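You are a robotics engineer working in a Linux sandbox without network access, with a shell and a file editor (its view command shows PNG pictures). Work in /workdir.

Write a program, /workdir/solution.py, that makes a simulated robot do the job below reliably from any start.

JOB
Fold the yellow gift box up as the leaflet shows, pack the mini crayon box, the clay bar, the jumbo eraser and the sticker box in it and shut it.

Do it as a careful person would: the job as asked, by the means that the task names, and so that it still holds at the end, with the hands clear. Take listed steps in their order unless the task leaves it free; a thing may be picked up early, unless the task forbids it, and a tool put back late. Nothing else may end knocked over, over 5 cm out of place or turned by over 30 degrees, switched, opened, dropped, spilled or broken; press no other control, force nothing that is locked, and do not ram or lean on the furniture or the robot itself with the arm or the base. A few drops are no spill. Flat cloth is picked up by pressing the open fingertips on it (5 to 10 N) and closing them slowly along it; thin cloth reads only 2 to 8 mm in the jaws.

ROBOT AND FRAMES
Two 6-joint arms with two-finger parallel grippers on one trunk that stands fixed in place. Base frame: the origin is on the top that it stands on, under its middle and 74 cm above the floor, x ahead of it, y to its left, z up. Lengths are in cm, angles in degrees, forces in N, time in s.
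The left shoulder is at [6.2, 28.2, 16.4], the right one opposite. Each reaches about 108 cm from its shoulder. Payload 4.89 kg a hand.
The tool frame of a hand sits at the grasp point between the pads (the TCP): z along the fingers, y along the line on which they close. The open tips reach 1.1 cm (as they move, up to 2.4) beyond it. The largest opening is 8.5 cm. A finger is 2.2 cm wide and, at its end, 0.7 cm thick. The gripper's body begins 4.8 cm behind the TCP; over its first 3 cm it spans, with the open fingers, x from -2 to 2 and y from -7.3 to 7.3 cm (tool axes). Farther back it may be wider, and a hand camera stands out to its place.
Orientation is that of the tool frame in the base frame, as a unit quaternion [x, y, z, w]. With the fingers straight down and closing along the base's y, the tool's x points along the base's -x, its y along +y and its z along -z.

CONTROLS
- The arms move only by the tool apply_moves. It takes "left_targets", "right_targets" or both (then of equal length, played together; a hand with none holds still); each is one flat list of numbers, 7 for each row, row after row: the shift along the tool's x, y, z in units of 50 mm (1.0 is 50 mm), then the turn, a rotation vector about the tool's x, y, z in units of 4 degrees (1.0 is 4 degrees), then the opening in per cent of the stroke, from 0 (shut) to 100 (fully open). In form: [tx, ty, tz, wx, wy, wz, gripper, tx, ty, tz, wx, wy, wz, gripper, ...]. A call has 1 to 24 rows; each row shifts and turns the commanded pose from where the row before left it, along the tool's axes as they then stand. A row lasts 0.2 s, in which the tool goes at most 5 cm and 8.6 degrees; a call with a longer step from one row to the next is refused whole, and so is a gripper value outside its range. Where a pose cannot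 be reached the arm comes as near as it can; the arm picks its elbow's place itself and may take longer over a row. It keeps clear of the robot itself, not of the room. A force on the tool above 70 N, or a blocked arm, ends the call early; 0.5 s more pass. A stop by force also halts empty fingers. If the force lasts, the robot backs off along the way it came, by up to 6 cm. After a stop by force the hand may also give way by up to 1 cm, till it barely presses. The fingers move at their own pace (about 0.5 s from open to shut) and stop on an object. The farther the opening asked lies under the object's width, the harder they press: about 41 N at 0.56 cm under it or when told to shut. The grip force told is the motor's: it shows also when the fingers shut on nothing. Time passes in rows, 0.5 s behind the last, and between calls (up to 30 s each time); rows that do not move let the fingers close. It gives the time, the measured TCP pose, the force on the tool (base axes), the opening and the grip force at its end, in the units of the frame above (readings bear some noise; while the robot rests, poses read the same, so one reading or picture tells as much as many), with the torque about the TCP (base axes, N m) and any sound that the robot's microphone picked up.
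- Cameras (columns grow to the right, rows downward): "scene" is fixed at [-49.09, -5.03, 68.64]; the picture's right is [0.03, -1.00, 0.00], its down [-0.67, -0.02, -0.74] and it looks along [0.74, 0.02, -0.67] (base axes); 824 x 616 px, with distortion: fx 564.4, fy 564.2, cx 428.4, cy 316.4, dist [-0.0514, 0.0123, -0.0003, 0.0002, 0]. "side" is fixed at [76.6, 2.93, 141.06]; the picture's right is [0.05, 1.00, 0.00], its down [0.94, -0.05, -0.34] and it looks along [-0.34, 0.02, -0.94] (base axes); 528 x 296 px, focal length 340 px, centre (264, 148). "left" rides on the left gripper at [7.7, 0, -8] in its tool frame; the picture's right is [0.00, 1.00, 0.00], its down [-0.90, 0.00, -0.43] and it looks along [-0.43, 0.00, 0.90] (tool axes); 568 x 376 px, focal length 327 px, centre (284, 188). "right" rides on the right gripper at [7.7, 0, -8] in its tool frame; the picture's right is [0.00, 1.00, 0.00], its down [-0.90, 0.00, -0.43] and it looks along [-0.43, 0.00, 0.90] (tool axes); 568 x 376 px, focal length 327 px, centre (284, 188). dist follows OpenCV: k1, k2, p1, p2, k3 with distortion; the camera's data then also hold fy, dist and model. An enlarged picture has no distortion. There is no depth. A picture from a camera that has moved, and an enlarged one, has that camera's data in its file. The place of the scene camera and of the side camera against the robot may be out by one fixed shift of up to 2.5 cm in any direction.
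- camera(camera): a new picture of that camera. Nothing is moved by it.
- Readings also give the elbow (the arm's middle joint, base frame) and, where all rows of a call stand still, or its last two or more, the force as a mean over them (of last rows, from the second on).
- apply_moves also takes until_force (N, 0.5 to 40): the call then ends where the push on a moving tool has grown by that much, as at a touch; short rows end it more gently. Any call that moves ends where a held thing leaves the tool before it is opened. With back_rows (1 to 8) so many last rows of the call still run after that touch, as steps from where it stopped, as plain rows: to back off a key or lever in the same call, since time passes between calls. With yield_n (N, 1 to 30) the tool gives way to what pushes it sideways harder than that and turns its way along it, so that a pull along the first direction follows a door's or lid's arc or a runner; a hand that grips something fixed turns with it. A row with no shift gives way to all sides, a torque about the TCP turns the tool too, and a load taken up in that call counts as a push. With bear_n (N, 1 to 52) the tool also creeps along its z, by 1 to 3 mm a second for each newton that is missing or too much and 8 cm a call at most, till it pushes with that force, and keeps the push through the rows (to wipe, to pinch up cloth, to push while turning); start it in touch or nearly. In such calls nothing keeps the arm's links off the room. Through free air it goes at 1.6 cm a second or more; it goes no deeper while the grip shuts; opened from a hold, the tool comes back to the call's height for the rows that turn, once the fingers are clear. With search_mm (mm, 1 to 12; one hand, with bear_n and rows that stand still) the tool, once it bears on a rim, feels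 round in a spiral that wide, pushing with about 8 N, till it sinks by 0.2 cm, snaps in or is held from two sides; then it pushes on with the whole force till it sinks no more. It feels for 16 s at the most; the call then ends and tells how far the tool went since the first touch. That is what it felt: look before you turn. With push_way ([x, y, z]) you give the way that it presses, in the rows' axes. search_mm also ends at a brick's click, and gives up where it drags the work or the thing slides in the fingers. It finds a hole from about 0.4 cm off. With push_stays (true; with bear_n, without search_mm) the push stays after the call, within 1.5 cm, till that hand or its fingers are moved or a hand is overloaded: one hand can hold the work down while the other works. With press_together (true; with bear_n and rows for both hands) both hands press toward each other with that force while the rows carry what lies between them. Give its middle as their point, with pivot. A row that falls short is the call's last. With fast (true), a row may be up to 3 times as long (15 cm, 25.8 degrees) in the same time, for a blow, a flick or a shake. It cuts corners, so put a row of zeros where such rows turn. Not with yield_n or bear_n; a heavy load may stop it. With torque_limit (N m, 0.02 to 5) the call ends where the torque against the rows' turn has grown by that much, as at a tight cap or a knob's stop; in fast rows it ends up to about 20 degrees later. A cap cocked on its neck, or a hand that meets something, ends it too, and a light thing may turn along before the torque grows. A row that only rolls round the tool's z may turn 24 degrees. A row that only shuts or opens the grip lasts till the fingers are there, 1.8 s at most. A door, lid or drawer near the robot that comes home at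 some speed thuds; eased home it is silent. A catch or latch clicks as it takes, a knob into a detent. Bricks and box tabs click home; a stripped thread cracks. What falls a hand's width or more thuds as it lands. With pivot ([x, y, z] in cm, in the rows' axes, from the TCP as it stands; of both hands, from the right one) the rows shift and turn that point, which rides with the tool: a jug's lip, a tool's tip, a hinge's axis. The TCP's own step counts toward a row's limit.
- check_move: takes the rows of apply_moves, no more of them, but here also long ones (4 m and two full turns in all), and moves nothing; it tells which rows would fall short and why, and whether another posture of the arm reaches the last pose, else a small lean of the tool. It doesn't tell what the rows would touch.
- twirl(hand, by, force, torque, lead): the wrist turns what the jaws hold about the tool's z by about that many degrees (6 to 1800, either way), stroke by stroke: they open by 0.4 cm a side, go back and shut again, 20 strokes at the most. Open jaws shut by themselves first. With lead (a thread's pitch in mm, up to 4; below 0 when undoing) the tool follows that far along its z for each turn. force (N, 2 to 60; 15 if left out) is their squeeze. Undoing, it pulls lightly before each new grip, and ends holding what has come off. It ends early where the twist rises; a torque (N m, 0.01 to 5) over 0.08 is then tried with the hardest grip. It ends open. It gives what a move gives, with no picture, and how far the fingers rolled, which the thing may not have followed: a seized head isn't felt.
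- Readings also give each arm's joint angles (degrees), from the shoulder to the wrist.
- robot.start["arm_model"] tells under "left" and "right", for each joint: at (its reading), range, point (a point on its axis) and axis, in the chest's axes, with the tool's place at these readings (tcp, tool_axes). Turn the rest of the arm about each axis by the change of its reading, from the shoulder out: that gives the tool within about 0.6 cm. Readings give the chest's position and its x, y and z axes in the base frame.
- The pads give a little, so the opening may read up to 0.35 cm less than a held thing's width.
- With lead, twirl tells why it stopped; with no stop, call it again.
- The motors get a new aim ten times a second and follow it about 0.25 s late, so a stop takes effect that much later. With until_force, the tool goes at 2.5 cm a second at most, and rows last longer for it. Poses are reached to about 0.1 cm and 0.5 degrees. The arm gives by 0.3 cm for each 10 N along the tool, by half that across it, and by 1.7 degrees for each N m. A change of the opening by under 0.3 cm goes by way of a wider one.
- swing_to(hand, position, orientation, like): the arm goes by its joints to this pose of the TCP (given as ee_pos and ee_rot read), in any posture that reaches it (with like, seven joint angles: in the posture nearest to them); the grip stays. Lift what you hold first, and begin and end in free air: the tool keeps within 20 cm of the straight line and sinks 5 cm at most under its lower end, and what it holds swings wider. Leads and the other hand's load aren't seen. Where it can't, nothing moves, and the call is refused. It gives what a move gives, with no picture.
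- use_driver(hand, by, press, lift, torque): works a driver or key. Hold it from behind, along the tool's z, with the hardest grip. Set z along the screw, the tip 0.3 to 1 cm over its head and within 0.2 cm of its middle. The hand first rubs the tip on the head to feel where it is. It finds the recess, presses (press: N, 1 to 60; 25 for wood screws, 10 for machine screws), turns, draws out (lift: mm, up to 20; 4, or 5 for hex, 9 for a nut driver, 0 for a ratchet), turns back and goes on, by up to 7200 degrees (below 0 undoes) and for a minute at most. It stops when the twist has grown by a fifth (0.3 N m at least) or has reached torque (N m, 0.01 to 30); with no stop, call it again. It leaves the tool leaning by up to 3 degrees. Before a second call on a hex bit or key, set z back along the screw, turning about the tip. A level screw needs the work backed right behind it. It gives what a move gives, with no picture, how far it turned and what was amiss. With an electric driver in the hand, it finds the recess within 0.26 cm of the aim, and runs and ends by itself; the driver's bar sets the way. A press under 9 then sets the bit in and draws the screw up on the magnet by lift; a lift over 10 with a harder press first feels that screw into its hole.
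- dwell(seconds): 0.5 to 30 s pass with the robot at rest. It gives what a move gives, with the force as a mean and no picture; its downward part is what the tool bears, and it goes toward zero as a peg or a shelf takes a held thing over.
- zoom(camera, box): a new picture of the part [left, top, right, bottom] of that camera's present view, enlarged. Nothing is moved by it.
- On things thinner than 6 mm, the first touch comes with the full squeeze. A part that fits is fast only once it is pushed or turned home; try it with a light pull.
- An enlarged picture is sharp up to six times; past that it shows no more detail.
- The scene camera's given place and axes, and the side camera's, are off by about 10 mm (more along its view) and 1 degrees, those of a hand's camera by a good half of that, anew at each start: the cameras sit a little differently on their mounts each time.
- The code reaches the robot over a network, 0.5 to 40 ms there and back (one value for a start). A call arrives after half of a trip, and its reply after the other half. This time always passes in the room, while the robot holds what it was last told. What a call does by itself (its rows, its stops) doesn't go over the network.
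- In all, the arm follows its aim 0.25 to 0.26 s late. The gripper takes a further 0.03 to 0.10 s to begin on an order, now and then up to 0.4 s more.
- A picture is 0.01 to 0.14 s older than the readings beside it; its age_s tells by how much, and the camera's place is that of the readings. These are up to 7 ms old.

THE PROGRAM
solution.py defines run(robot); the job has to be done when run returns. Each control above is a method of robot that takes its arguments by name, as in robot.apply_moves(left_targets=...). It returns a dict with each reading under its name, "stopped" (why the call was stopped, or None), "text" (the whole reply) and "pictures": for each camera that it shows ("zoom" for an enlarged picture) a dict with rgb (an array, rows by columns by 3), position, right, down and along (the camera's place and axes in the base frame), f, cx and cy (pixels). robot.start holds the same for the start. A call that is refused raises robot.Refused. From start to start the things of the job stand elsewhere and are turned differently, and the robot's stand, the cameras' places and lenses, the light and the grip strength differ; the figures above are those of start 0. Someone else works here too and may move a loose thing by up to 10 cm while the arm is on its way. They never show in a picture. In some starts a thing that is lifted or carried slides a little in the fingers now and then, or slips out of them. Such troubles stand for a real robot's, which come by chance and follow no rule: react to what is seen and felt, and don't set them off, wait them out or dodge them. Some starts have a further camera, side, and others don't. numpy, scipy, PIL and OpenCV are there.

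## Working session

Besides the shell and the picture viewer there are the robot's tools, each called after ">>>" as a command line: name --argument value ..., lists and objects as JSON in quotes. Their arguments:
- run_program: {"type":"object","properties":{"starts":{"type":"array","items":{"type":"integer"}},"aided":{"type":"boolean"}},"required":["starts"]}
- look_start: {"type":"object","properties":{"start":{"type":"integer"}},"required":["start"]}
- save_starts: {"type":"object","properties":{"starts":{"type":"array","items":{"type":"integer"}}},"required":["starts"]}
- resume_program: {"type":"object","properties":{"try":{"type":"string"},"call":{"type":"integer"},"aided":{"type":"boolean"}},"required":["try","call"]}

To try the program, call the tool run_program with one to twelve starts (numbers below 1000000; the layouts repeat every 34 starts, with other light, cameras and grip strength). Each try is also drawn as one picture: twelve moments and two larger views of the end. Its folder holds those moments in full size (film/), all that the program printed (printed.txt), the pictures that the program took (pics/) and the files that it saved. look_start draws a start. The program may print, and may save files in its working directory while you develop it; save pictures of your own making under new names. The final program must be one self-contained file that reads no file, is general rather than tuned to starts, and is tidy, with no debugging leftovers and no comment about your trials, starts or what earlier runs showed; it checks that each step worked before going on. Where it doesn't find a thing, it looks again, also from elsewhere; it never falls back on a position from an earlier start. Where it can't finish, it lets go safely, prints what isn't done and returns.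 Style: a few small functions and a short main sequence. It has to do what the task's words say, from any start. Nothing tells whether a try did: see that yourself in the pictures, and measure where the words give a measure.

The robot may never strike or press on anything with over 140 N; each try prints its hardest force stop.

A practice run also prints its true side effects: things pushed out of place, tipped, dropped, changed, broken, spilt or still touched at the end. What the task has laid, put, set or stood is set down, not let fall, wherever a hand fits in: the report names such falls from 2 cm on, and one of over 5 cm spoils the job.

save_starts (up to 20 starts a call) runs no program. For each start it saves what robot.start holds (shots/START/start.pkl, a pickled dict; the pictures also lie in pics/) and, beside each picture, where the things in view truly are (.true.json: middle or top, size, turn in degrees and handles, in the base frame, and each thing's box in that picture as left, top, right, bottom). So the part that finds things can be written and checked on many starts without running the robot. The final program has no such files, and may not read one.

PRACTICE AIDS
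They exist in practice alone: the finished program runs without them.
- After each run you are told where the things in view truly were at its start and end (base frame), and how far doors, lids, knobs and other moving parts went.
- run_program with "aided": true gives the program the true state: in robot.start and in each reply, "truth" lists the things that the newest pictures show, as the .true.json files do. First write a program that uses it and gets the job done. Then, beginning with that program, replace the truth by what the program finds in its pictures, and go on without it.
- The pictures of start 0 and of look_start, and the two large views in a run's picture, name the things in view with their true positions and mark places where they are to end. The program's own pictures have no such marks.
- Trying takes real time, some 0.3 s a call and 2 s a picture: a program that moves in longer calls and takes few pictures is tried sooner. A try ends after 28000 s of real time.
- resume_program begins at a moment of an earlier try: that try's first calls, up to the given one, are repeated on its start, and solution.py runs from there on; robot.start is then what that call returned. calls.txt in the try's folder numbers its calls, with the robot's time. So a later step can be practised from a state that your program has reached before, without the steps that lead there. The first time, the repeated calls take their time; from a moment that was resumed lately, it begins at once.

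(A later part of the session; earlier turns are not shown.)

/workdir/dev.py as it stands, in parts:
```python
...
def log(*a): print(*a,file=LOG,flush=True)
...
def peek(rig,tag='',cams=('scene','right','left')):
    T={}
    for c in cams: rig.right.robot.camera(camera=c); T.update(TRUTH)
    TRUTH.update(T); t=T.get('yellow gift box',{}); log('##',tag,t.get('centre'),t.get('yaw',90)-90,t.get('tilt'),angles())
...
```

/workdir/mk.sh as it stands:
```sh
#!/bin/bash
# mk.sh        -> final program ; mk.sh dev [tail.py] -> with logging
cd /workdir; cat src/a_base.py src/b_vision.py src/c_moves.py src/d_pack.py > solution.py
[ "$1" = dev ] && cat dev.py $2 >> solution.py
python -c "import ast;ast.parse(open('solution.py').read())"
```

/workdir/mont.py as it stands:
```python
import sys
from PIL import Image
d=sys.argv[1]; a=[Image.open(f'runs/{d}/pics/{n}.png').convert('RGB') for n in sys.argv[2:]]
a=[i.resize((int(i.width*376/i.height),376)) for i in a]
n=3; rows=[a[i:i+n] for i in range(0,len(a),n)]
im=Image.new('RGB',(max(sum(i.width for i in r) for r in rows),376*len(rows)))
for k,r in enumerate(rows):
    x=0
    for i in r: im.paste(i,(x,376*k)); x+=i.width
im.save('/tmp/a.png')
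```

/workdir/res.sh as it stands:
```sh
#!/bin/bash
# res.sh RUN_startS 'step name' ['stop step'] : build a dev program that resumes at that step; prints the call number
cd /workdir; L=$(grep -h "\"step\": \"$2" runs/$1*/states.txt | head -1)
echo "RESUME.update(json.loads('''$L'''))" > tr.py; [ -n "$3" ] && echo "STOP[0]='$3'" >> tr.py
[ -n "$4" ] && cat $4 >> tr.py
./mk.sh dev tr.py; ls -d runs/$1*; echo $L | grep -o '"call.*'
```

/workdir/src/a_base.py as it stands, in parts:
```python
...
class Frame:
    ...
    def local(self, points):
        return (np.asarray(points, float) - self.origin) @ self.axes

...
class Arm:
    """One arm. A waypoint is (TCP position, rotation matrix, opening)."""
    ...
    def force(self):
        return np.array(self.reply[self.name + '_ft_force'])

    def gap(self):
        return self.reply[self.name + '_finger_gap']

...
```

```bash
cd /workdir; python mont.py 070_start28 420_right 424_right 437_right 440_right 454_right 457_right; grep -n -i -e camera runs/070_start28/calls.txt | tail -12; for s in 21 4 17 5 19 24 31 2 27 29; do echo == $s; sed -n '/shut the lid/,/push the box/p' runs/070_start$s/moves.txt | grep ' l ' | cut -c1-100 | sed -n 3,8p;  grep -e 'find.*shut box' runs/070_start$s/log.txt; grep -e 'find.*open box' runs/070_start$s/log.txt | tail -1; done
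```

```text
375:375 738.5 s camera
388:388 763.0 s camera
391:391 767.0 s camera
404:404 791.6 s camera
407:407 795.8 s camera
420:420 820.5 s camera
441:441 874.9 s camera
444:444 879.5 s camera
454:454 899.6 s camera
457:457 902.5 s camera
470:470 928.4 s camera
474:474 930.6 s camera
== 21
432 t846 l 13 tip [ 0.57  3.76 13.17] F [-0.8  0.7  1.2] gap 0.02 
433 t847 l 7 tip [ 3.03  3.7  12.93] F [-1.1 -0.5  0.3] gap 3.5 
434 t853 l 24 tip [4.42 3.37 6.84] F [1.1 1.7 0.1] gap 3.57 
435 t856 l 13 tip [5.1  3.48 5.46] F [-0.3  0.1  0. ] gap 3.51 
438 t867 l 3 tip [ 5.24  3.53 17.1 ] F [ 0.8 -1.1 -0.1] gap 3.51 
439 t869 l 7 tip [-1.68 32.63 19.79] F [ 1.1 -0.5 -0.9] gap 0.0 
 find 444 shut box [47.66 -2.51  3.34] err [-0.05 -0.1 ] -0.7 B=87 F=89 I=87 Lbe=89 Lfe=90 Lw=90 Ls=90 Lid=93 Tk=87 T=92 
 find 424 open box [47.67 -2.45  3.43] err [-0.03 -0.05] -0.6 B=38 F=89 I=87 Lbe=89 Lfe=90 Lw=92 Ls=90 Tk=56 T=92 
== 4
428 t845 l 13 tip [ 0.63  3.44 13.17] F [-1.2  0.7  1.4] gap 0.0 
429 t847 l 7 tip [ 3.25  3.52 12.93] F [-0.8  0.3  1.2] gap 3.46 
430 t852 l 24 tip [4.39 3.55 6.73] F [ 2.3 -0.3  1.2] gap 3.46 
431 t855 l 13 tip [4.92 3.53 5.43] F [-0.4 -0.9  1.1] gap 3.46 
434 t866 l 3 tip [ 4.84  3.59 16.95] F [ 0.2  0.1 -0.4] gap 3.46 
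435 t868 l 7 tip [-1.09 32.2  19.66] F [-0.5 -0.4 -0.3] gap 0.01 
 find 440 shut box [47.68 -2.27  4.76] err [-0.03 -0.17] 0.8 B=87 F=89 I=90 Lbe=89 Lfe=90 Lw=91 Ls=90 Lid=93 Tk=87 T=89 
 find 420 open box [47.77 -2.11  4.68] err [ 0.06 -0.11] -0.3 B=38 F=89 I=90 Lbe=89 Lfe=90 Lw=93 Ls=90 Tk=59 T=89 
== 17
432 t855 l 13 tip [ 0.71  3.62 12.82] F [-0.4 -0.4  0.5] gap 0.0 
433 t857 l 7 tip [ 3.27  3.44 12.96] F [-1.1 -0.4  1.1] gap 3.56 
434 t863 l 24 tip [4.38 3.57 6.88] F [ 2.3 -0.8  1.3] gap 3.6 
435 t866 l 13 tip [4.86 3.56 5.51] F [-0.  -0.3  0.2] gap 3.49 
438 t877 l 3 tip [ 4.85  3.47 16.83] F [-0.2 -0.5  0.6] gap 3.49 
439 t879 l 7 tip [-1.34 33.01 19.63] F [-0.4  0.2  0.3] gap 0.0 
 find 444 shut box [47.46 -2.67  3.41] err [-0.05 -0.17] 0.4 B=87 F=89 I=88 Lbe=89 Lfe=90 Lw=93 Ls=90 Lid=93 Tk=87 T=91 
 find 424 open box [47.54 -2.63  3.47] err [ 0.04 -0.13] -0.5 B=38 F=89 I=88 Lbe=91 Lfe=90 Lw=94 Ls=90 Tk=57 T=91 
== 5
401 t796 l 13 tip [ 0.73  3.32 13.3 ] F [-1.4  1.6  0.2] gap 0.0 
402 t798 l 7 tip [ 3.29  3.27 12.92] F [-0.7 -0.1  0.6] gap 3.5 
403 t803 l 24 tip [4.34 3.54 6.75] F [ 2.1 -0.7  0.9] gap 3.5 
404 t806 l 13 tip [4.88 3.58 5.37] F [-0.5  0.   1.5] gap 3.5 
407 t817 l 3 tip [ 4.89  3.61 17.16] F [-0.1  0.4 -0.9] gap 3.5 
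408 t819 l 7 tip [-1.88 33.15 19.43] F [ 0.2  0.8 -0.1] gap 0.01 
 find 413 shut box [47.77 -2.9   3.05] err [-0.04 -0.1 ] 0.0 B=87 F=89 I=90 Lbe=89 Lfe=90 Lw=91 Ls=89 Lid=93 Tk=86 T=89 
 find 393 open box [47.82 -2.9   3.25] err [ 0.01 -0.1 ] 0.3 B=37 F=89 I=90 Lbe=92 Lfe=90 Lw=92 Ls=89 Tk=57 T=89 
== 19
398 t786 l 13 tip [ 0.92  3.52 13.3 ] F [-1.4  0.2  0.5] gap 0.0 
399 t788 l 7 tip [ 3.22  3.5  12.57] F [-0.8 -0.6  0.8] gap 3.49 
400 t793 l 24 tip [4.36 3.47 6.86] F [ 2.4 -0.8  0.9] gap 3.57 
401 t796 l 13 tip [4.95 3.52 5.48] F [ 0.4 -0.   1.8] gap 3.5 
404 t807 l 3 tip [ 5.    3.34 16.96] F [-0.4 -0.4 -0.2] gap 3.52 
405 t809 l 7 tip [-1.48 32.97 19.66] F [ 0.2 -0.1  0.1] gap 0.0 
 find 410 shut box [47.09 -2.54  3.3 ] err [-0.12 -0.03] -0.7 B=87 F=90 I=98 Lbe=90 Lfe=90 Lw=91 Ls=89 Lid=93 Tk=87 T=81 
 find 390 open box [47.15 -2.59  3.42] err [-0.05 -0.09] -0.6 B=39 F=90 I=98 Lbe=88 Lfe=90 Lw=92 Ls=89 Tk=57 T=82 
== 24
436 t871 l 13 tip [ 0.66  3.39 13.04] F [-0.9 -0.9 -0.6] gap 0.0 
437 t873 l 7 tip [ 3.27  3.56 12.86] F [-0.3  1.3  0.9] gap 3.57 
438 t879 l 24 tip [4.37 3.53 6.89] F [2.4 1.3 0.6] gap 3.57 
439 t882 l 13 tip [4.89 3.55 5.54] F [-0.4  1.   0.7] gap 3.51 
442 t893 l 3 tip [ 4.89  3.56 16.94] F [0.3 0.5 0.5] gap 3.51 
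443 t895 l 7 tip [-0.58 32.4  19.79] F [0.2 0.4 0.7] gap 0.01 
 find 448 shut box [47.75 -2.22  5.81] err [-0.06 -0.12] 0.8 B=87 F=89 I=89 Lbe=89 Lfe=90 Lw=92 Ls=90 Lid=93 Tk=87 T=90 
 find 428 open box [47.83 -2.18  5.8 ] err [ 0.02 -0.08] 0.8 B=38 F=89 I=89 Lbe=89 Lfe=90 Lw=94 Ls=90 Tk=58 T=90 
== 31
430 t849 l 13 tip [ 0.64  3.61 13.2 ] F [-1.7 -0.1  0.2] gap 0.0 
431 t851 l 7 tip [ 3.29  3.59 12.77] F [-0.7 -0.5  0.8] gap 3.52 
432 t856 l 24 tip [4.33 3.49 6.8 ] F [ 2.8 -0.1  0.8] gap 3.55 
433 t859 l 13 tip [4.88 3.5  5.45] F [0.8 1.6 0.5] gap 3.54 
436 t870 l 3 tip [ 4.82  3.52 17.  ] F [-0.3 -0.4  0.6] gap 3.54 
437 t872 l 7 tip [-1.46 32.58 19.51] F [ 0.   0.  -0.5] gap 0.02 
 find 442 shut box [47.63 -2.41  3.81] err [-0.07 -0.01] -0.2 B=87 F=89 I=87 Lbe=89 Lfe=90 Lw=91 Ls=90 Lid=93 Tk=87 T=92 
 find 422 open box [47.65 -2.36  3.84] err [-0.05  0.05] -0.2 B=38 F=89 I=87 Lbe=89 Lfe=90 Lw=92 Ls=90 Tk=58 T=92 
== 2
414 t826 l 13 tip [ 0.83  3.44 13.  ] F [-0.6  0.4  1.3] gap 0.01 
415 t828 l 7 tip [ 3.39  3.5  12.79] F [-0.7 -0.1 -0.2] gap 3.56 
416 t834 l 24 tip [4.32 3.51 6.68] F [ 1.9 -1.   0.8] gap 3.56 
417 t837 l 13 tip [4.82 3.47 5.42] F [-0.4  0.7  0.4] gap 3.53 
420 t848 l 3 tip [ 4.92  3.71 16.91] F [ 0.5 -0.3 -0.6] gap 3.53 
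421 t850 l 7 tip [-1.52 32.57 19.77] F [ 0.7 -1.8 -0.1] gap 0.0 
 find 426 shut box [47.66 -2.44  4.22] err [-0.14 -0.03] 0.2 B=87 F=89 I=90 Lbe=89 Lfe=90 Lw=91 Ls=90 Lid=93 Tk=86 T=89 
 find 406 open box [47.73 -2.43  4.24] err [-0.07 -0.02] 0.2 B=37 F=89 I=90 Lbe=90 Lfe=90 Lw=92 Ls=90 Tk=56 T=89 
== 27
399 t785 l 13 tip [ 0.66  3.52 13.26] F [-0.6 -0.3  0.6] gap 0.01 
400 t787 l 7 tip [ 3.35  3.45 12.79] F [-1.5  0.2  0.5] gap 3.56 
401 t792 l 24 tip [4.38 3.59 6.87] F [ 0.9 -0.3  0.8] gap 3.56 
402 t796 l 14 tip [4.83 3.49 5.38] F [0.5 0.3 1.6] gap 3.53 
405 t806 l 3 tip [ 4.86  3.46 17.05] F [-0.7  0.6  0.1] gap 3.53 
406 t808 l 7 tip [-1.8  33.01 19.64] F [-0.2  0.3 -0.7] gap 0.0 
 find 411 shut box [47.54 -2.8   3.21] err [-0.07 -0.2 ] 0.2 B=87 F=89 I=94 Lbe=89 Lfe=90 Lw=91 Ls=90 Lid=94 Tk=86 T=85 
 find 391 open box [47.64 -2.76  3.38] err [ 0.03 -0.16] 0.4 B=38 F=89 I=94 Lbe=92 Lfe=90 Lw=93 Ls=90 Tk=56 T=85 
== 29
450 t866 l 13 tip [ 0.53  3.27 13.18] F [-1.1  0.1  0.8] gap 0.0 
451 t868 l 7 tip [ 3.26  3.49 12.93] F [-1.4 -0.5 -0.3] gap 3.48 
452 t874 l 24 tip [4.36 3.55 6.71] F [-0.7  1.   1.4] gap 3.51 
453 t877 l 13 tip [4.9  3.56 5.44] F [-0.1 -0.6  0.4] gap 3.49 
456 t888 l 3 tip [ 4.78  3.58 17.13] F [ 0.1 -0.2 -0.3] gap 3.49 
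457 t889 l 7 tip [-1.69 32.68 19.35] F [-0.2  0.   0.4] gap 0.0 
 find 462 shut box [47.63 -2.55  3.23] err [-0.07 -0.05] -0.8 B=87 F=89 I=92 Lbe=89 Lfe=90 Lw=90 Ls=90 Lid=93 Tk=87 T=87 
 find 442 open box [47.75 -2.51  3.38] err [ 0.05 -0.01] -0.6 B=38 F=89 I=92 Lbe=88 Lfe=90 Lw=91 Ls=90 Tk=57 T=87 
```

View /tmp/a.png

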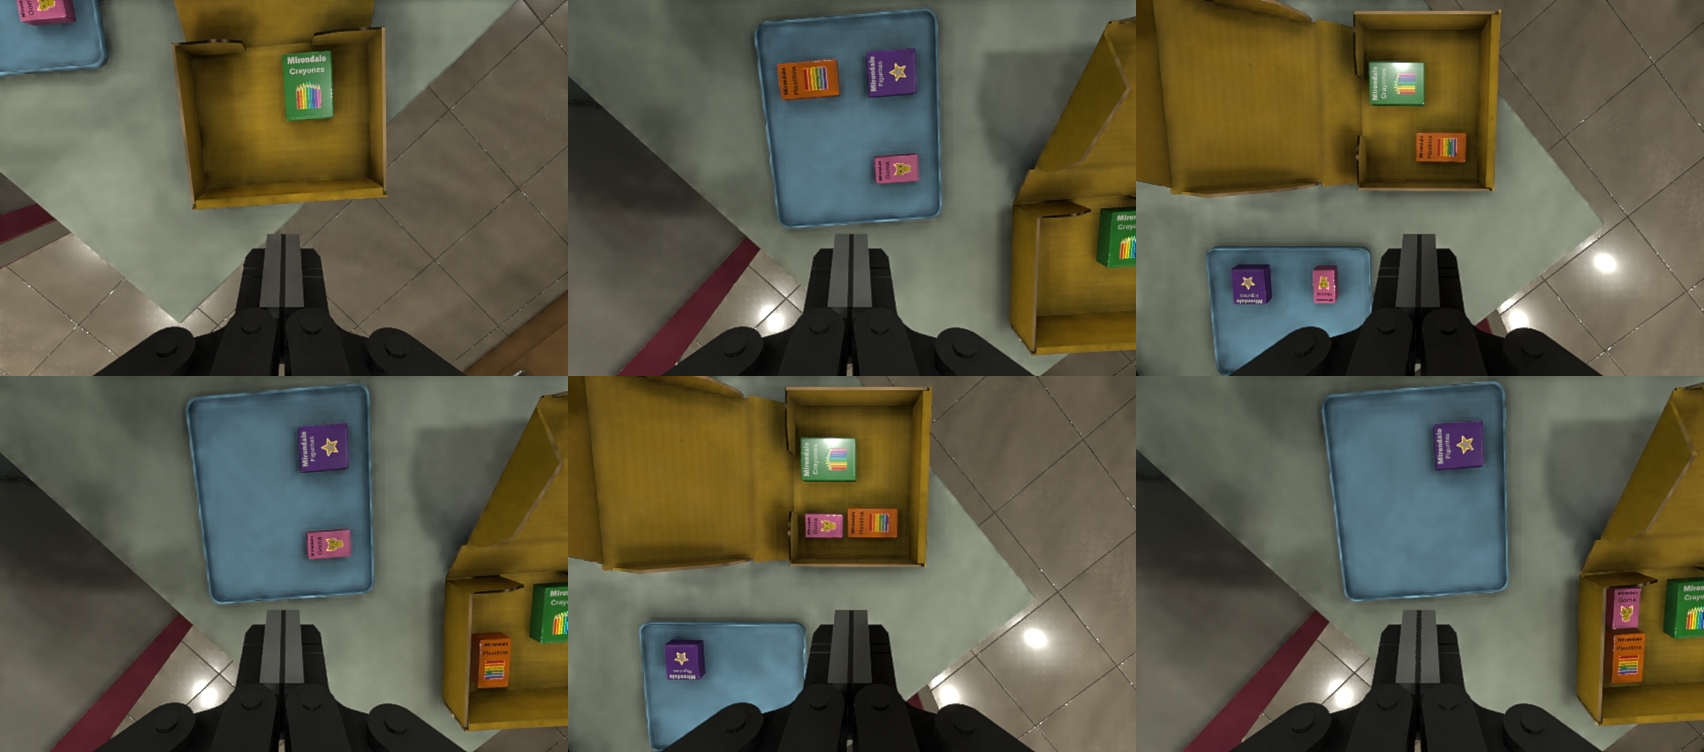

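```bash
cd /workdir; python mont.py 070_start28 470_right 493_right 496_right 506_right 509_right 527_scene; ./res.sh 070_start28 'shut the lid'
```

```text
runs/070_start28
"call": 420}
```

View /tmp/a.png

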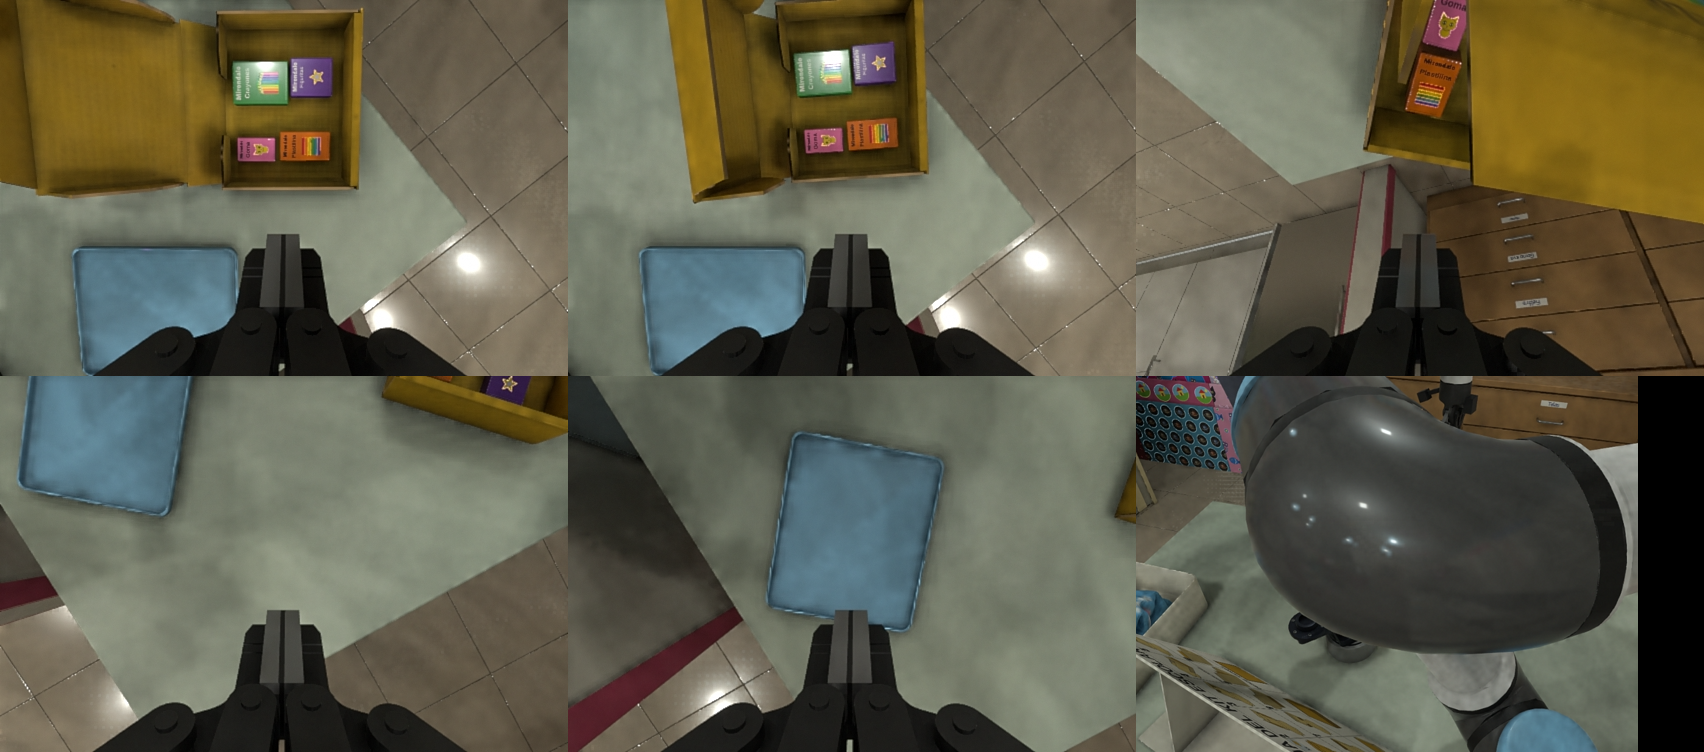

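```bash
cd /workdir; cat > t_shut.py <<'E'

_follow=Arm.follow
def follow_(s,path,*a,**k):
    if s.name=='left' and len(path) in (9,3) and k.get('step')==.6:
        for i,w in enumerate(path):
            r=_follow(s,[w],*a,**k)
            if i>=3 or len(path)==3:
                peek(RIG[0],f'w{i} F{s.force()} gap {s.gap()}',('side','right','left'))
        return r
    return _follow(s,path,*a,**k)
Arm.follow=follow_
E
./res.sh 070_start28 'shut the lid' 'push the box aside' t_shut.py
```

```text
runs/070_start28
"call": 420}
```

>>> resume_program --try "070_start28" --call 420 --aided true

```text
start 28: the program ran to its end; ended at 885 s after 60 calls; force stops 0; side effects: kit tray was pushed out of place; picture: runs/071_start28/film.png
truly, at the start (base frame, cm): yellow gift box middle [13.5, 19.2, 0.2], turned 143.0 degrees; mini crayon box middle [45.1, -0.7, 1.3], turned -98.0 degrees; yellow gift box inside top [13.4, 19.1, 0.3], turned 143.0 degrees; clay bar middle [43.9, -9.6, 1.3], turned -98.0 degrees; jumbo eraser middle [37.5, 0.3, 1.2], turned -98.0 degrees; sticker box middle [36.3, -8.6, 1.3], turned -98.0 degrees; blue goods tray middle [40.9, -4.7, 0.6], turned -98.0 degrees; yellow gift box left side middle [22.4, 12.6, 0.2], turned to 0.0 degrees (shut 90.0, open 0.0); yellow gift box left back ear middle [16.7, 5.0, 0.2], turned to 0.0 degrees (shut 90.0, open 0.0); yellow gift box left front ear middle [28.2, 20.4, 0.2], turned to -0.0 degrees (shut 90.0, open 0.0); yellow gift box left lid wing middle [10.2, -1.9, 0.2], turned to 0.0 degrees (shut 90.0, open 0.0)
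truly, at the end (base frame, cm): yellow gift box middle [47.7, -2.1, 0.2], turned 94.0 degrees; yellow gift box lid middle [47.0, -2.2, 4.9], turned to 93.2 degrees (shut 90.0, open 0.0); yellow gift box left lid wing middle [48.0, -10.3, 3.1], turned to 89.9 degrees (shut 90.0, open 0.0); yellow gift box left back ear middle [41.4, -8.6, 2.6], turned to 89.4 degrees (shut 90.0, open 0.0); yellow gift box left side middle [48.4, -10.7, 2.6], turned to 89.8 degrees (shut 90.0, open 0.0); yellow gift box back wall middle [40.5, -2.7, 2.6], turned to 87.4 degrees (shut 90.0, open 0.0); yellow gift box wall top middle [54.6, -1.6, 5.0], turned to 90.1 degrees (shut 90.0, open 0.0); yellow gift box left front ear middle [55.0, -7.3, 2.6], turned to 89.6 degrees (shut 90.0, open 0.0); yellow gift box lid flap middle [53.7, -1.6, 2.9], turned to 86.4 degrees (shut 90.0, open 0.0); yellow gift box inner wall middle [54.2, -1.6, 2.6], turned to 89.1 degrees (shut 90.0, open 0.0); yellow gift box front wall middle [54.9, -1.6, 2.6], turned to 89.4 degrees (shut 90.0, open 0.0); yellow gift box right lid wing middle [46.7, 5.9, 3.1], turned to 93.3 degrees (shut 90.0, open 0.0); yellow gift box right side middle [47.1, 6.5, 2.6], turned to 90.3 degrees (shut 90.0, open 0.0); blue goods tray middle [33.5, -28.2, 0.6], turned -176.0 degrees
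truly, parts that move: yellow gift box left side turns from 90 (shut) to 0 (open) degrees: 0 at the start, 0 to 158.1 on the way, 89.8 at the end; yellow gift box left back ear turns from 90 (shut) to 0 (open) degrees: 0 at the start, -69.7 to 156.2 on the way, 89.4 at the end; yellow gift box left front ear turns from 90 (shut) to 0 (open) degrees: -0 at the start, -69.7 to 143 on the way, 89.6 at the end; yellow gift box left lid wing turns from 90 (shut) to 0 (open) degrees: 0 at the start, 0 to 154.7 on the way, 89.9 at the end; yellow gift box inner wall turns from 90 (shut) to 0 (open) degrees: -0 at the start, -2.7 to 108.9 on the way, 89.1 at the end; yellow gift box wall top turns from 90 (shut) to 0 (open) degrees: -0 at the start, -0.1 to 97.5 on the way, 90.1 at the end; yellow gift box front wall turns from 90 (shut) to 0 (open) degrees: -0 at the start, -0.3 to 90.6 on the way, 89.4 at the end; yellow gift box right front ear turns from 90 (shut) to 0 (open) degrees: -0 at the start, -57.9 to 139.9 on the way, 89.6 at the end
partial trial ended
```

```bash
cd /workdir; cat runs/071_start28/log.txt; cat runs/071_start28/moves.txt | cut -c1-110; ls runs/071_start28/pics | grep png | tr '\n' ' '
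```

```text
* shut the lid @ 420 791s
swing_lid @ 425 801s
## w3 F[ 0.7 -0.3  0.4] gap 3.57 [47.8, -2.1, 0.2] 4.0 0 F=89 I=89 Lfe=90 Lw=91 Ls=90 Lid=63 Tk=76 Rfe=90 Rw=95 Rs=90 T=90
## w4 F[2.7 1.4 4.2] gap 3.62 [47.8, -2.1, 0.2] 4.0 0 F=89 I=89 Lfe=90 Lw=91 Ls=90 Lid=66 Tk=88 Rfe=90 Rw=94 Rs=90 T=90
## w5 F[2.7 0.6 1.6] gap 3.62 [47.8, -2.1, 0.2] 4.0 0 F=89 I=89 Lfe=90 Lw=91 Ls=90 Lid=68 Tk=95 Rfe=90 Rw=94 Rs=90 T=90
## w6 F[ 4.  -0.7  2.2] gap 3.63 [47.8, -2.1, 0.2] 5.0 0 F=89 I=89 Lfe=90 Lw=90 Ls=90 Lid=75 Tk=98 Rfe=90 Rw=94 Rs=90 T=90
## w7 F[ 2.7 -0.7  2.5] gap 3.58 [47.8, -2.1, 0.2] 5.0 0 F=89 I=89 Lfe=90 Lw=90 Ls=90 Lid=77 Tk=97 Rfe=90 Rw=94 Rs=90 T=90
## w8 F[ 2.7 -0.4  1.2] gap 3.62 [47.8, -2.1, 0.2] 5.0 0 F=89 I=89 Lfe=90 Lw=90 Ls=90 Lid=80 Tk=94 Rfe=90 Rw=93 Rs=90 T=90
## w0 F[-0.4 -0.4 -0.2] gap 3.51 [47.8, -2.1, 0.2] 5.0 0 F=89 I=89 Lfe=90 Lw=90 Ls=90 Lid=81 Tk=92 Rfe=90 Rw=93 Rs=90 T=90
## w1 F[0.5 0.  1. ] gap 3.51 [47.8, -2.1, 0.2] 5.0 0 F=89 I=89 Lfe=90 Lw=90 Ls=90 Lid=85 Tk=92 Rfe=90 Rw=93 Rs=90 T=90
## w2 F[-0.1  0.   1.3] gap 3.47 [47.8, -2.1, 0.2] 5.0 0 F=89 I=89 Lfe=90 Lw=90 Ls=90 Lid=93 Tk=86 Rfe=90 Rw=93 Rs=90 T=90
  dwell 469 [0.0, -0.8, 0.1] [0.4, 0.8, 15.9]
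 find 477 shut box [47.62 -2.19  4.44] err [-0.09 -0.08] 0.4 B=87 F=89 I=89 Lbe=89 Lfe=90 Lw=90 Ls=90 Lid=93 Tk=86 T=90 
 sees [-0.11]  B=87 F=89 I=89 Lbe=89 Lfe=90 Lw=90 Ls=90 Lid=93 Tk=86 Rbe=89 T=90
  q1 [27.1, 59.8]
* shut the lid
421 t826 r 24 tip [ 4.87 -6.46 20.27] F [ 0.5  0.6 -0.3] gap 0.0 
422 t829 r 12 tip [ 7.43 -5.63 17.05] F [ 0.3 -0.2 -0.5] gap 0.0 
423 t831 r 9 tip [ 7.45 -5.78  5.58] F [-0.4  1.2  0.1] gap 0.0 
424 t832 r 7 tip [ 7.33 -5.78  5.1 ] F [-1.3 -0.6  0.6] gap 0.0 stopped in row 4 (right hand): the force on th
425 t834 r 4 tip [ 7.41 -5.78  4.96] F [-0.5  0.6 17.9] gap 0.0 
426 t836 l 9 tip [-25.     3.47  17.1 ] F [ 0.   0.1 -0.2] gap 0.01 
427 t838 l 4 tip [-24.74   3.31   8.01] F [0.7 0.1 0.3] gap 0.01 
428 t841 l 13 tip [ 0.6   3.48 13.08] F [-1.2 -0.4  0.8] gap 0.01 
429 t843 l 7 tip [ 3.37  3.58 12.75] F [-1.  -0.4  0.7] gap 3.51 
430 t845 l 8 tip [ 4.23  3.7  12.37] F [-0.8  0.3  1.3] gap 3.51 
431 t846 l 2 tip [ 3.96  3.36 11.97] F [0.3 0.5 0.9] gap 3.51 
432 t847 l 2 tip [ 3.76  3.48 11.47] F [ 0.8 -0.6  1.4] gap 3.57 
433 t848 l 1 tip [ 3.47  3.51 11.  ] F [ 0.7 -0.4  0.4] gap 3.57 
437 t849 l 2 tip [ 3.3   3.49 10.18] F [2.8 1.2 4.2] gap 3.62 
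441 t850 l 2 tip [3.35 3.45 9.46] F [2.7 0.4 1.6] gap 3.62 
445 t851 l 3 tip [3.79 3.42 7.83] F [ 3.9 -1.   2.2] gap 3.63 
449 t852 l 2 tip [4.04 3.43 7.35] F [ 2.6 -0.9  2.5] gap 3.58 
453 t853 l 2 tip [4.32 3.45 6.7 ] F [ 2.7 -0.6  1.2] gap 3.62 
457 t854 l 5 tip [4.54 3.48 7.04] F [-0.4 -0.4 -0.2] gap 3.51 
461 t856 l 6 tip [4.68 3.45 6.92] F [ 0.5 -0.   1. ] gap 3.51 
465 t858 l 3 tip [4.91 3.45 5.4 ] F [-0.1  0.   1.3] gap 3.47 
470 t867 r 3 tip [ 7.17 -5.69 16.31] F [-0.2 -0.5 -0.6] gap 0.0 
471 t868 l 3 tip [ 4.54  3.52 17.39] F [-0.4 -0.6 -0.2] gap 3.54 
472 t870 l 7 tip [-1.13 32.13 19.14] F [-0.1 -0.8  0. ] gap 0.0 
473 t871 r 1 tip [ 7.21 -5.78 16.99] F [-0.2  0.5  0.1] gap 0.0 
474 t876 r 24 tip [ 2.46 -7.06 23.54] F [ 0.8 -0.3  0.6] gap 0.0 
475 t879 r 12 tip [ 0.02 -7.72 26.81] F [-0.4 -0.1  0.9] gap 0.0 
478 t884 r 15 tip [-2.16 -6.14 18.28] F [ 0.4 -0.4  0.2] gap 0.0 
471_right.png 486_side.png 487_right.png 488_left.png 490_side.png 491_right.png 492_left.png 494_side.png 495_right.png 496_left.png 498_side.png 499_right.png 500_left.png 502_side.png 503_right.png 504_left.png 506_side.png 507_right.png 508_left.png 510_side.png 511_right.png 512_left.png 514_side.png 515_right.png 516_left.png 518_side.png 519_right.png 520_left.png 530_right.png 533_right.png 
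```

```bash
cd /workdir; python mont.py 071_start28 488_left 492_left 496_left 500_left 487_right 491_right 495_right 499_right 503_right
```

```text
(no output)
```

View /tmp/a.png

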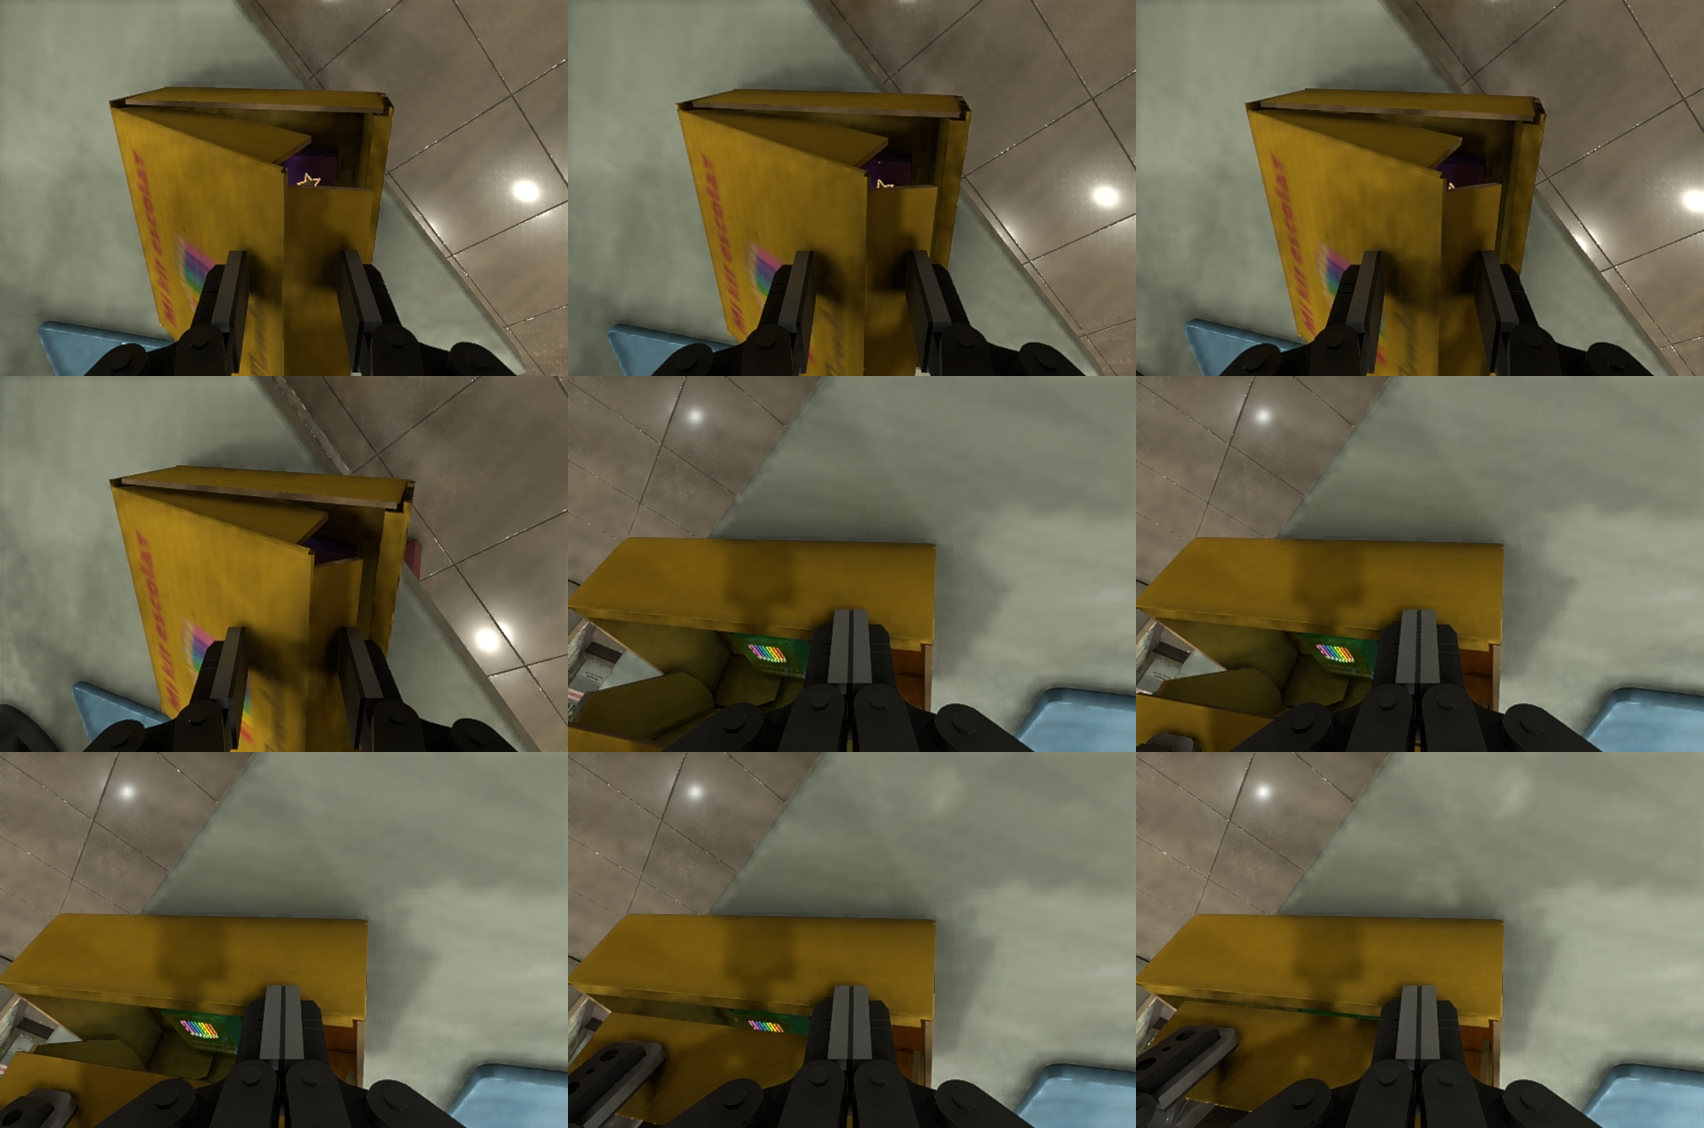

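```bash
cd /workdir; cat > t_shut.py <<'E'

def tuckpos():
    b=RIG[0].box; out=''
    for k in ('lid flap','lid','back wall'):
        t=TRUTH.get('yellow gift box '+k)
        if t: out+=f" {k} {b.local(t['centre'])}"
    log('   ',out)
_follow=Arm.follow
def follow_(s,path,*a,**k):
    r=_follow(s,path,*a,**k)
    if s.name=='left' and len(path) in (9,3) and k.get('step')==.6:
        peek(RIG[0],f'F{s.force()} gap {s.gap()}',('side','right','left')); tuckpos()
    return r
Arm.follow=follow_
E
./res.sh 070_start28 'shut the lid' 'push the box aside' t_shut.py; grep 'shut the lid' runs/070_start28/states.txt; sed -n 425,436p runs/070_start28/calls.txt
```

```text
runs/070_start28
"call": 420}
{"box": [47.74, -2.14, 4.27], "tray": [33.21, -28.18, 4.36], "home": [40.81, -4.7, 82.16], "error": [-0.0247, 0.0034, 0.3699, 0.137, -0.2859, -0.1014, -0.0004], "bal": [1.002, 1.0, 1.042], "room": 17, "heard": "click, click", "step": "shut the lid", "call": 420}
425 833.7 s apply_moves
426 836.2 s apply_moves
427 837.5 s apply_moves
428 840.7 s apply_moves
429 842.6 s apply_moves
430 847.9 s apply_moves
431 848.9 s apply_moves
432 852.0 s apply_moves
433 860.5 s dwell
434 861.6 s apply_moves
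435 862.6 s apply_moves
436 864.9 s apply_moves
```

>>> resume_program --try "070_start28" --call 420 --aided true

```text
start 28: the program ran to its end; ended at 879 s after 29 calls; force stops 0; side effects: kit tray was pushed out of place; picture: runs/072_start28/film.png
truly, at the start (base frame, cm): yellow gift box middle [13.5, 19.2, 0.2], turned 143.0 degrees; mini crayon box middle [45.1, -0.7, 1.3], turned -98.0 degrees; yellow gift box inside top [13.4, 19.1, 0.3], turned 143.0 degrees; clay bar middle [43.9, -9.6, 1.3], turned -98.0 degrees; jumbo eraser middle [37.5, 0.3, 1.2], turned -98.0 degrees; sticker box middle [36.3, -8.6, 1.3], turned -98.0 degrees; blue goods tray middle [40.9, -4.7, 0.6], turned -98.0 degrees; yellow gift box left side middle [22.4, 12.6, 0.2], turned to 0.0 degrees (shut 90.0, open 0.0); yellow gift box left back ear middle [16.7, 5.0, 0.2], turned to 0.0 degrees (shut 90.0, open 0.0); yellow gift box left front ear middle [28.2, 20.4, 0.2], turned to -0.0 degrees (shut 90.0, open 0.0); yellow gift box left lid wing middle [10.2, -1.9, 0.2], turned to 0.0 degrees (shut 90.0, open 0.0)
truly, at the end (base frame, cm): yellow gift box middle [47.8, -2.1, 0.2], turned 94.0 degrees; yellow gift box lid middle [47.1, -2.2, 5.0], turned to 92.1 degrees (shut 90.0, open 0.0); yellow gift box left lid wing middle [48.0, -10.3, 3.2], turned to 90.3 degrees (shut 90.0, open 0.0); yellow gift box left back ear middle [41.4, -8.6, 2.6], turned to 89.4 degrees (shut 90.0, open 0.0); yellow gift box left side middle [48.4, -10.7, 2.6], turned to 89.8 degrees (shut 90.0, open 0.0); yellow gift box back wall middle [40.5, -2.6, 2.6], turned to 87.3 degrees (shut 90.0, open 0.0); yellow gift box wall top middle [54.6, -1.6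, 5.0], turned to 90.1 degrees (shut 90.0, open 0.0); yellow gift box left front ear middle [55.0, -7.3, 2.6], turned to 89.6 degrees (shut 90.0, open 0.0); yellow gift box lid flap middle [53.8, -1.6, 3.1], turned to 87.4 degrees (shut 90.0, open 0.0); yellow gift box inner wall middle [54.2, -1.6, 2.6], turned to 89.1 degrees (shut 90.0, open 0.0); yellow gift box front wall middle [55.0, -1.6, 2.6], turned to 89.4 degrees (shut 90.0, open 0.0); yellow gift box right lid wing middle [46.8, 5.9, 3.2], turned to 93.5 degrees (shut 90.0, open 0.0); yellow gift box right side middle [47.2, 6.5, 2.6], turned to 90.3 degrees (shut 90.0, open 0.0); blue goods tray middle [33.5, -28.2, 0.6], turned -176.0 degrees
truly, parts that move: yellow gift box left side turns from 90 (shut) to 0 (open) degrees: 0 at the start, 0 to 89.8 on the way, 89.8 at the end; yellow gift box left back ear turns from 90 (shut) to 0 (open) degrees: 0 at the start, 0 to 89.8 on the way, 89.4 at the end; yellow gift box left front ear turns from 90 (shut) to 0 (open) degrees: -0 at the start, -0 to 89.6 on the way, 89.6 at the end; yellow gift box left lid wing turns from 90 (shut) to 0 (open) degrees: 0 at the start, 0 to 91.4 on the way, 90.3 at the end; yellow gift box wall top turns from 90 (shut) to 0 (open) degrees: 90.1 at the start, 90.1 to 90.1 on the way, 90.1 at the end; yellow gift box lid flap turns from 90 (shut) to 0 (open) degrees: 57.2 at the start, 57.2 to 92.2 on the way, 87.4 at the end; yellow gift box lid turns from 90 (shut) to 0 (open) degrees: -0.2 at the start, -0.2 to 92.1 on the way, 92.1 at the end; yellow gift box inner wall turns from 90 (shut) to 0 (open) degrees: 89.1 at the start, 89.1 to 89.1 on the way, 89.1 at the end
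partial trial ended
```

```bash
cd /workdir; d=$(ls -d runs/*_start28 | tail -1); cat $d/log.txt; grep ' l ' $d/moves.txt | cut -c1-110; ls $d/pics | grep png | tr '\n' ' '
```

```text
* shut the lid @ 420 0s
swing_lid @ 425 10s
## F[0.3 0.9 2.8] gap 3.61 [47.8, -2.1, 0.2] 4.0 0 F=89 I=89 Lw=90 Ls=90 Lid=79 Tk=92 Rbe=89 Rfe=90 Rw=94 Rs=90 T=90
     lid flap [5.88 0.   6.5 ] lid [-1.04  0.02  6.7 ]
## F[ 0.9 -0.8 -0.1] gap 3.53 [47.8, -2.1, 0.2] 4.0 0 B=87 F=89 I=89 Lw=90 Ls=90 Lid=92 Tk=88 Rfe=90 Rw=94 Rs=90 T=90
     lid flap [6.08 0.09 3.1 ] lid [-0.64 -0.01  5.  ] back wall [-7.25  0.08  2.6 ]
  dwell 438 [-0.3, 0.7, 0.3] [0.8, 0.3, 17.4]
 find 446 shut box [47.67 -2.16  4.21] err [-0.13 -0.05] 0.2 B=87 F=89 I=89 Lbe=89 Lw=90 Ls=90 Lid=92 Tk=87 Rw=94 T=90 
 sees [-0.11]  B=87 F=89 I=89 Lbe=89 Lfe=90 Lw=90 Ls=90 Lid=92 Tk=87 T=90
  q1 [26.8, 59.8]
426 t836 l 9 tip [-24.99   3.52  17.06] F [0.5 0.2 0.6] gap 0.0 
427 t837 l 4 tip [-24.83   3.28   8.07] F [-0.7  0.5  0.5] gap 0.0 
428 t841 l 13 tip [ 0.65  3.62 12.95] F [-0.1  0.   1.1] gap 0.0 
429 t843 l 7 tip [ 3.37  3.61 12.79] F [-0.8 -0.1  0.8] gap 3.56 
430 t848 l 24 tip [4.44 3.51 6.9 ] F [0.4 0.9 2.8] gap 3.61 
434 t851 l 13 tip [4.91 3.57 5.6 ] F [ 0.8 -0.9 -0.1] gap 3.53 
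440 t862 l 3 tip [ 4.84  3.45 17.01] F [-0.7  0.7 -0.5] gap 3.53 
441 t864 l 7 tip [-1.34 32.55 19.89] F [0.7 0.4 0.1] gap 0.0 
472_right.png 483_side.png 484_right.png 485_left.png 487_side.png 488_right.png 489_left.png 499_right.png 502_right.png 
```

```bash
cd /workdir; grep -h Trouble runs/06[4-9]*/printed.txt runs/07*/printed.txt | sort | uniq -c; cat ed.py; python mont.py 072_start28 499_right 502_right 485_left; ls runs/070_start10/pics | grep right.png | tr '\n' ' '
```

```text
      1     raise Trouble(complaint)
      1 <run_path>.Trouble: the right hand was stopped (stopped in row 3 (right hand): the arm was blocked (forearm on something outside); the commanded pose is now the measured one)
      4 Trouble: a finger lands beside the mini crayon box on something.
      4 Trouble: a finger lands on the tray.
     14 Trouble: the left hand did not come to bear on the card.
      1 Trouble: the left hand was stopped (stopped in row 3 (left hand): the force on the tool passed its limit at 70 N (the readings are from after the stop); the commanded pose is now the measured one).
     17 Trouble: the right arm cannot reach its pose.
      1 Trouble: the right hand was stopped (stopped in row 2 (right hand): the held thing left the tool; the commanded pose is now the measured one).
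      1 Trouble: the right hand was stopped (stopped in row 3 (right hand): the held thing left the tool; the commanded pose is now the measured one).
      4 Trouble: the rim of the tray is not in the jaws.
A,B,C,D='src/a_base.py','src/b_vision.py','src/c_moves.py','src/d_pack.py'
def sub(f,a,b,n=1):
    s=open(f).read(); assert s.count(a)>=1,(f,a); open(f,'w').write(s.replace(a,b) if n==0 else s.replace(a,b,n))
000_right.png 007_right.png 010_right.png 014_right.png 018_right.png 021_right.png 028_right.png 035_right.png 042_right.png 049_right.png 056_right.png 063_right.png 070_right.png 
```

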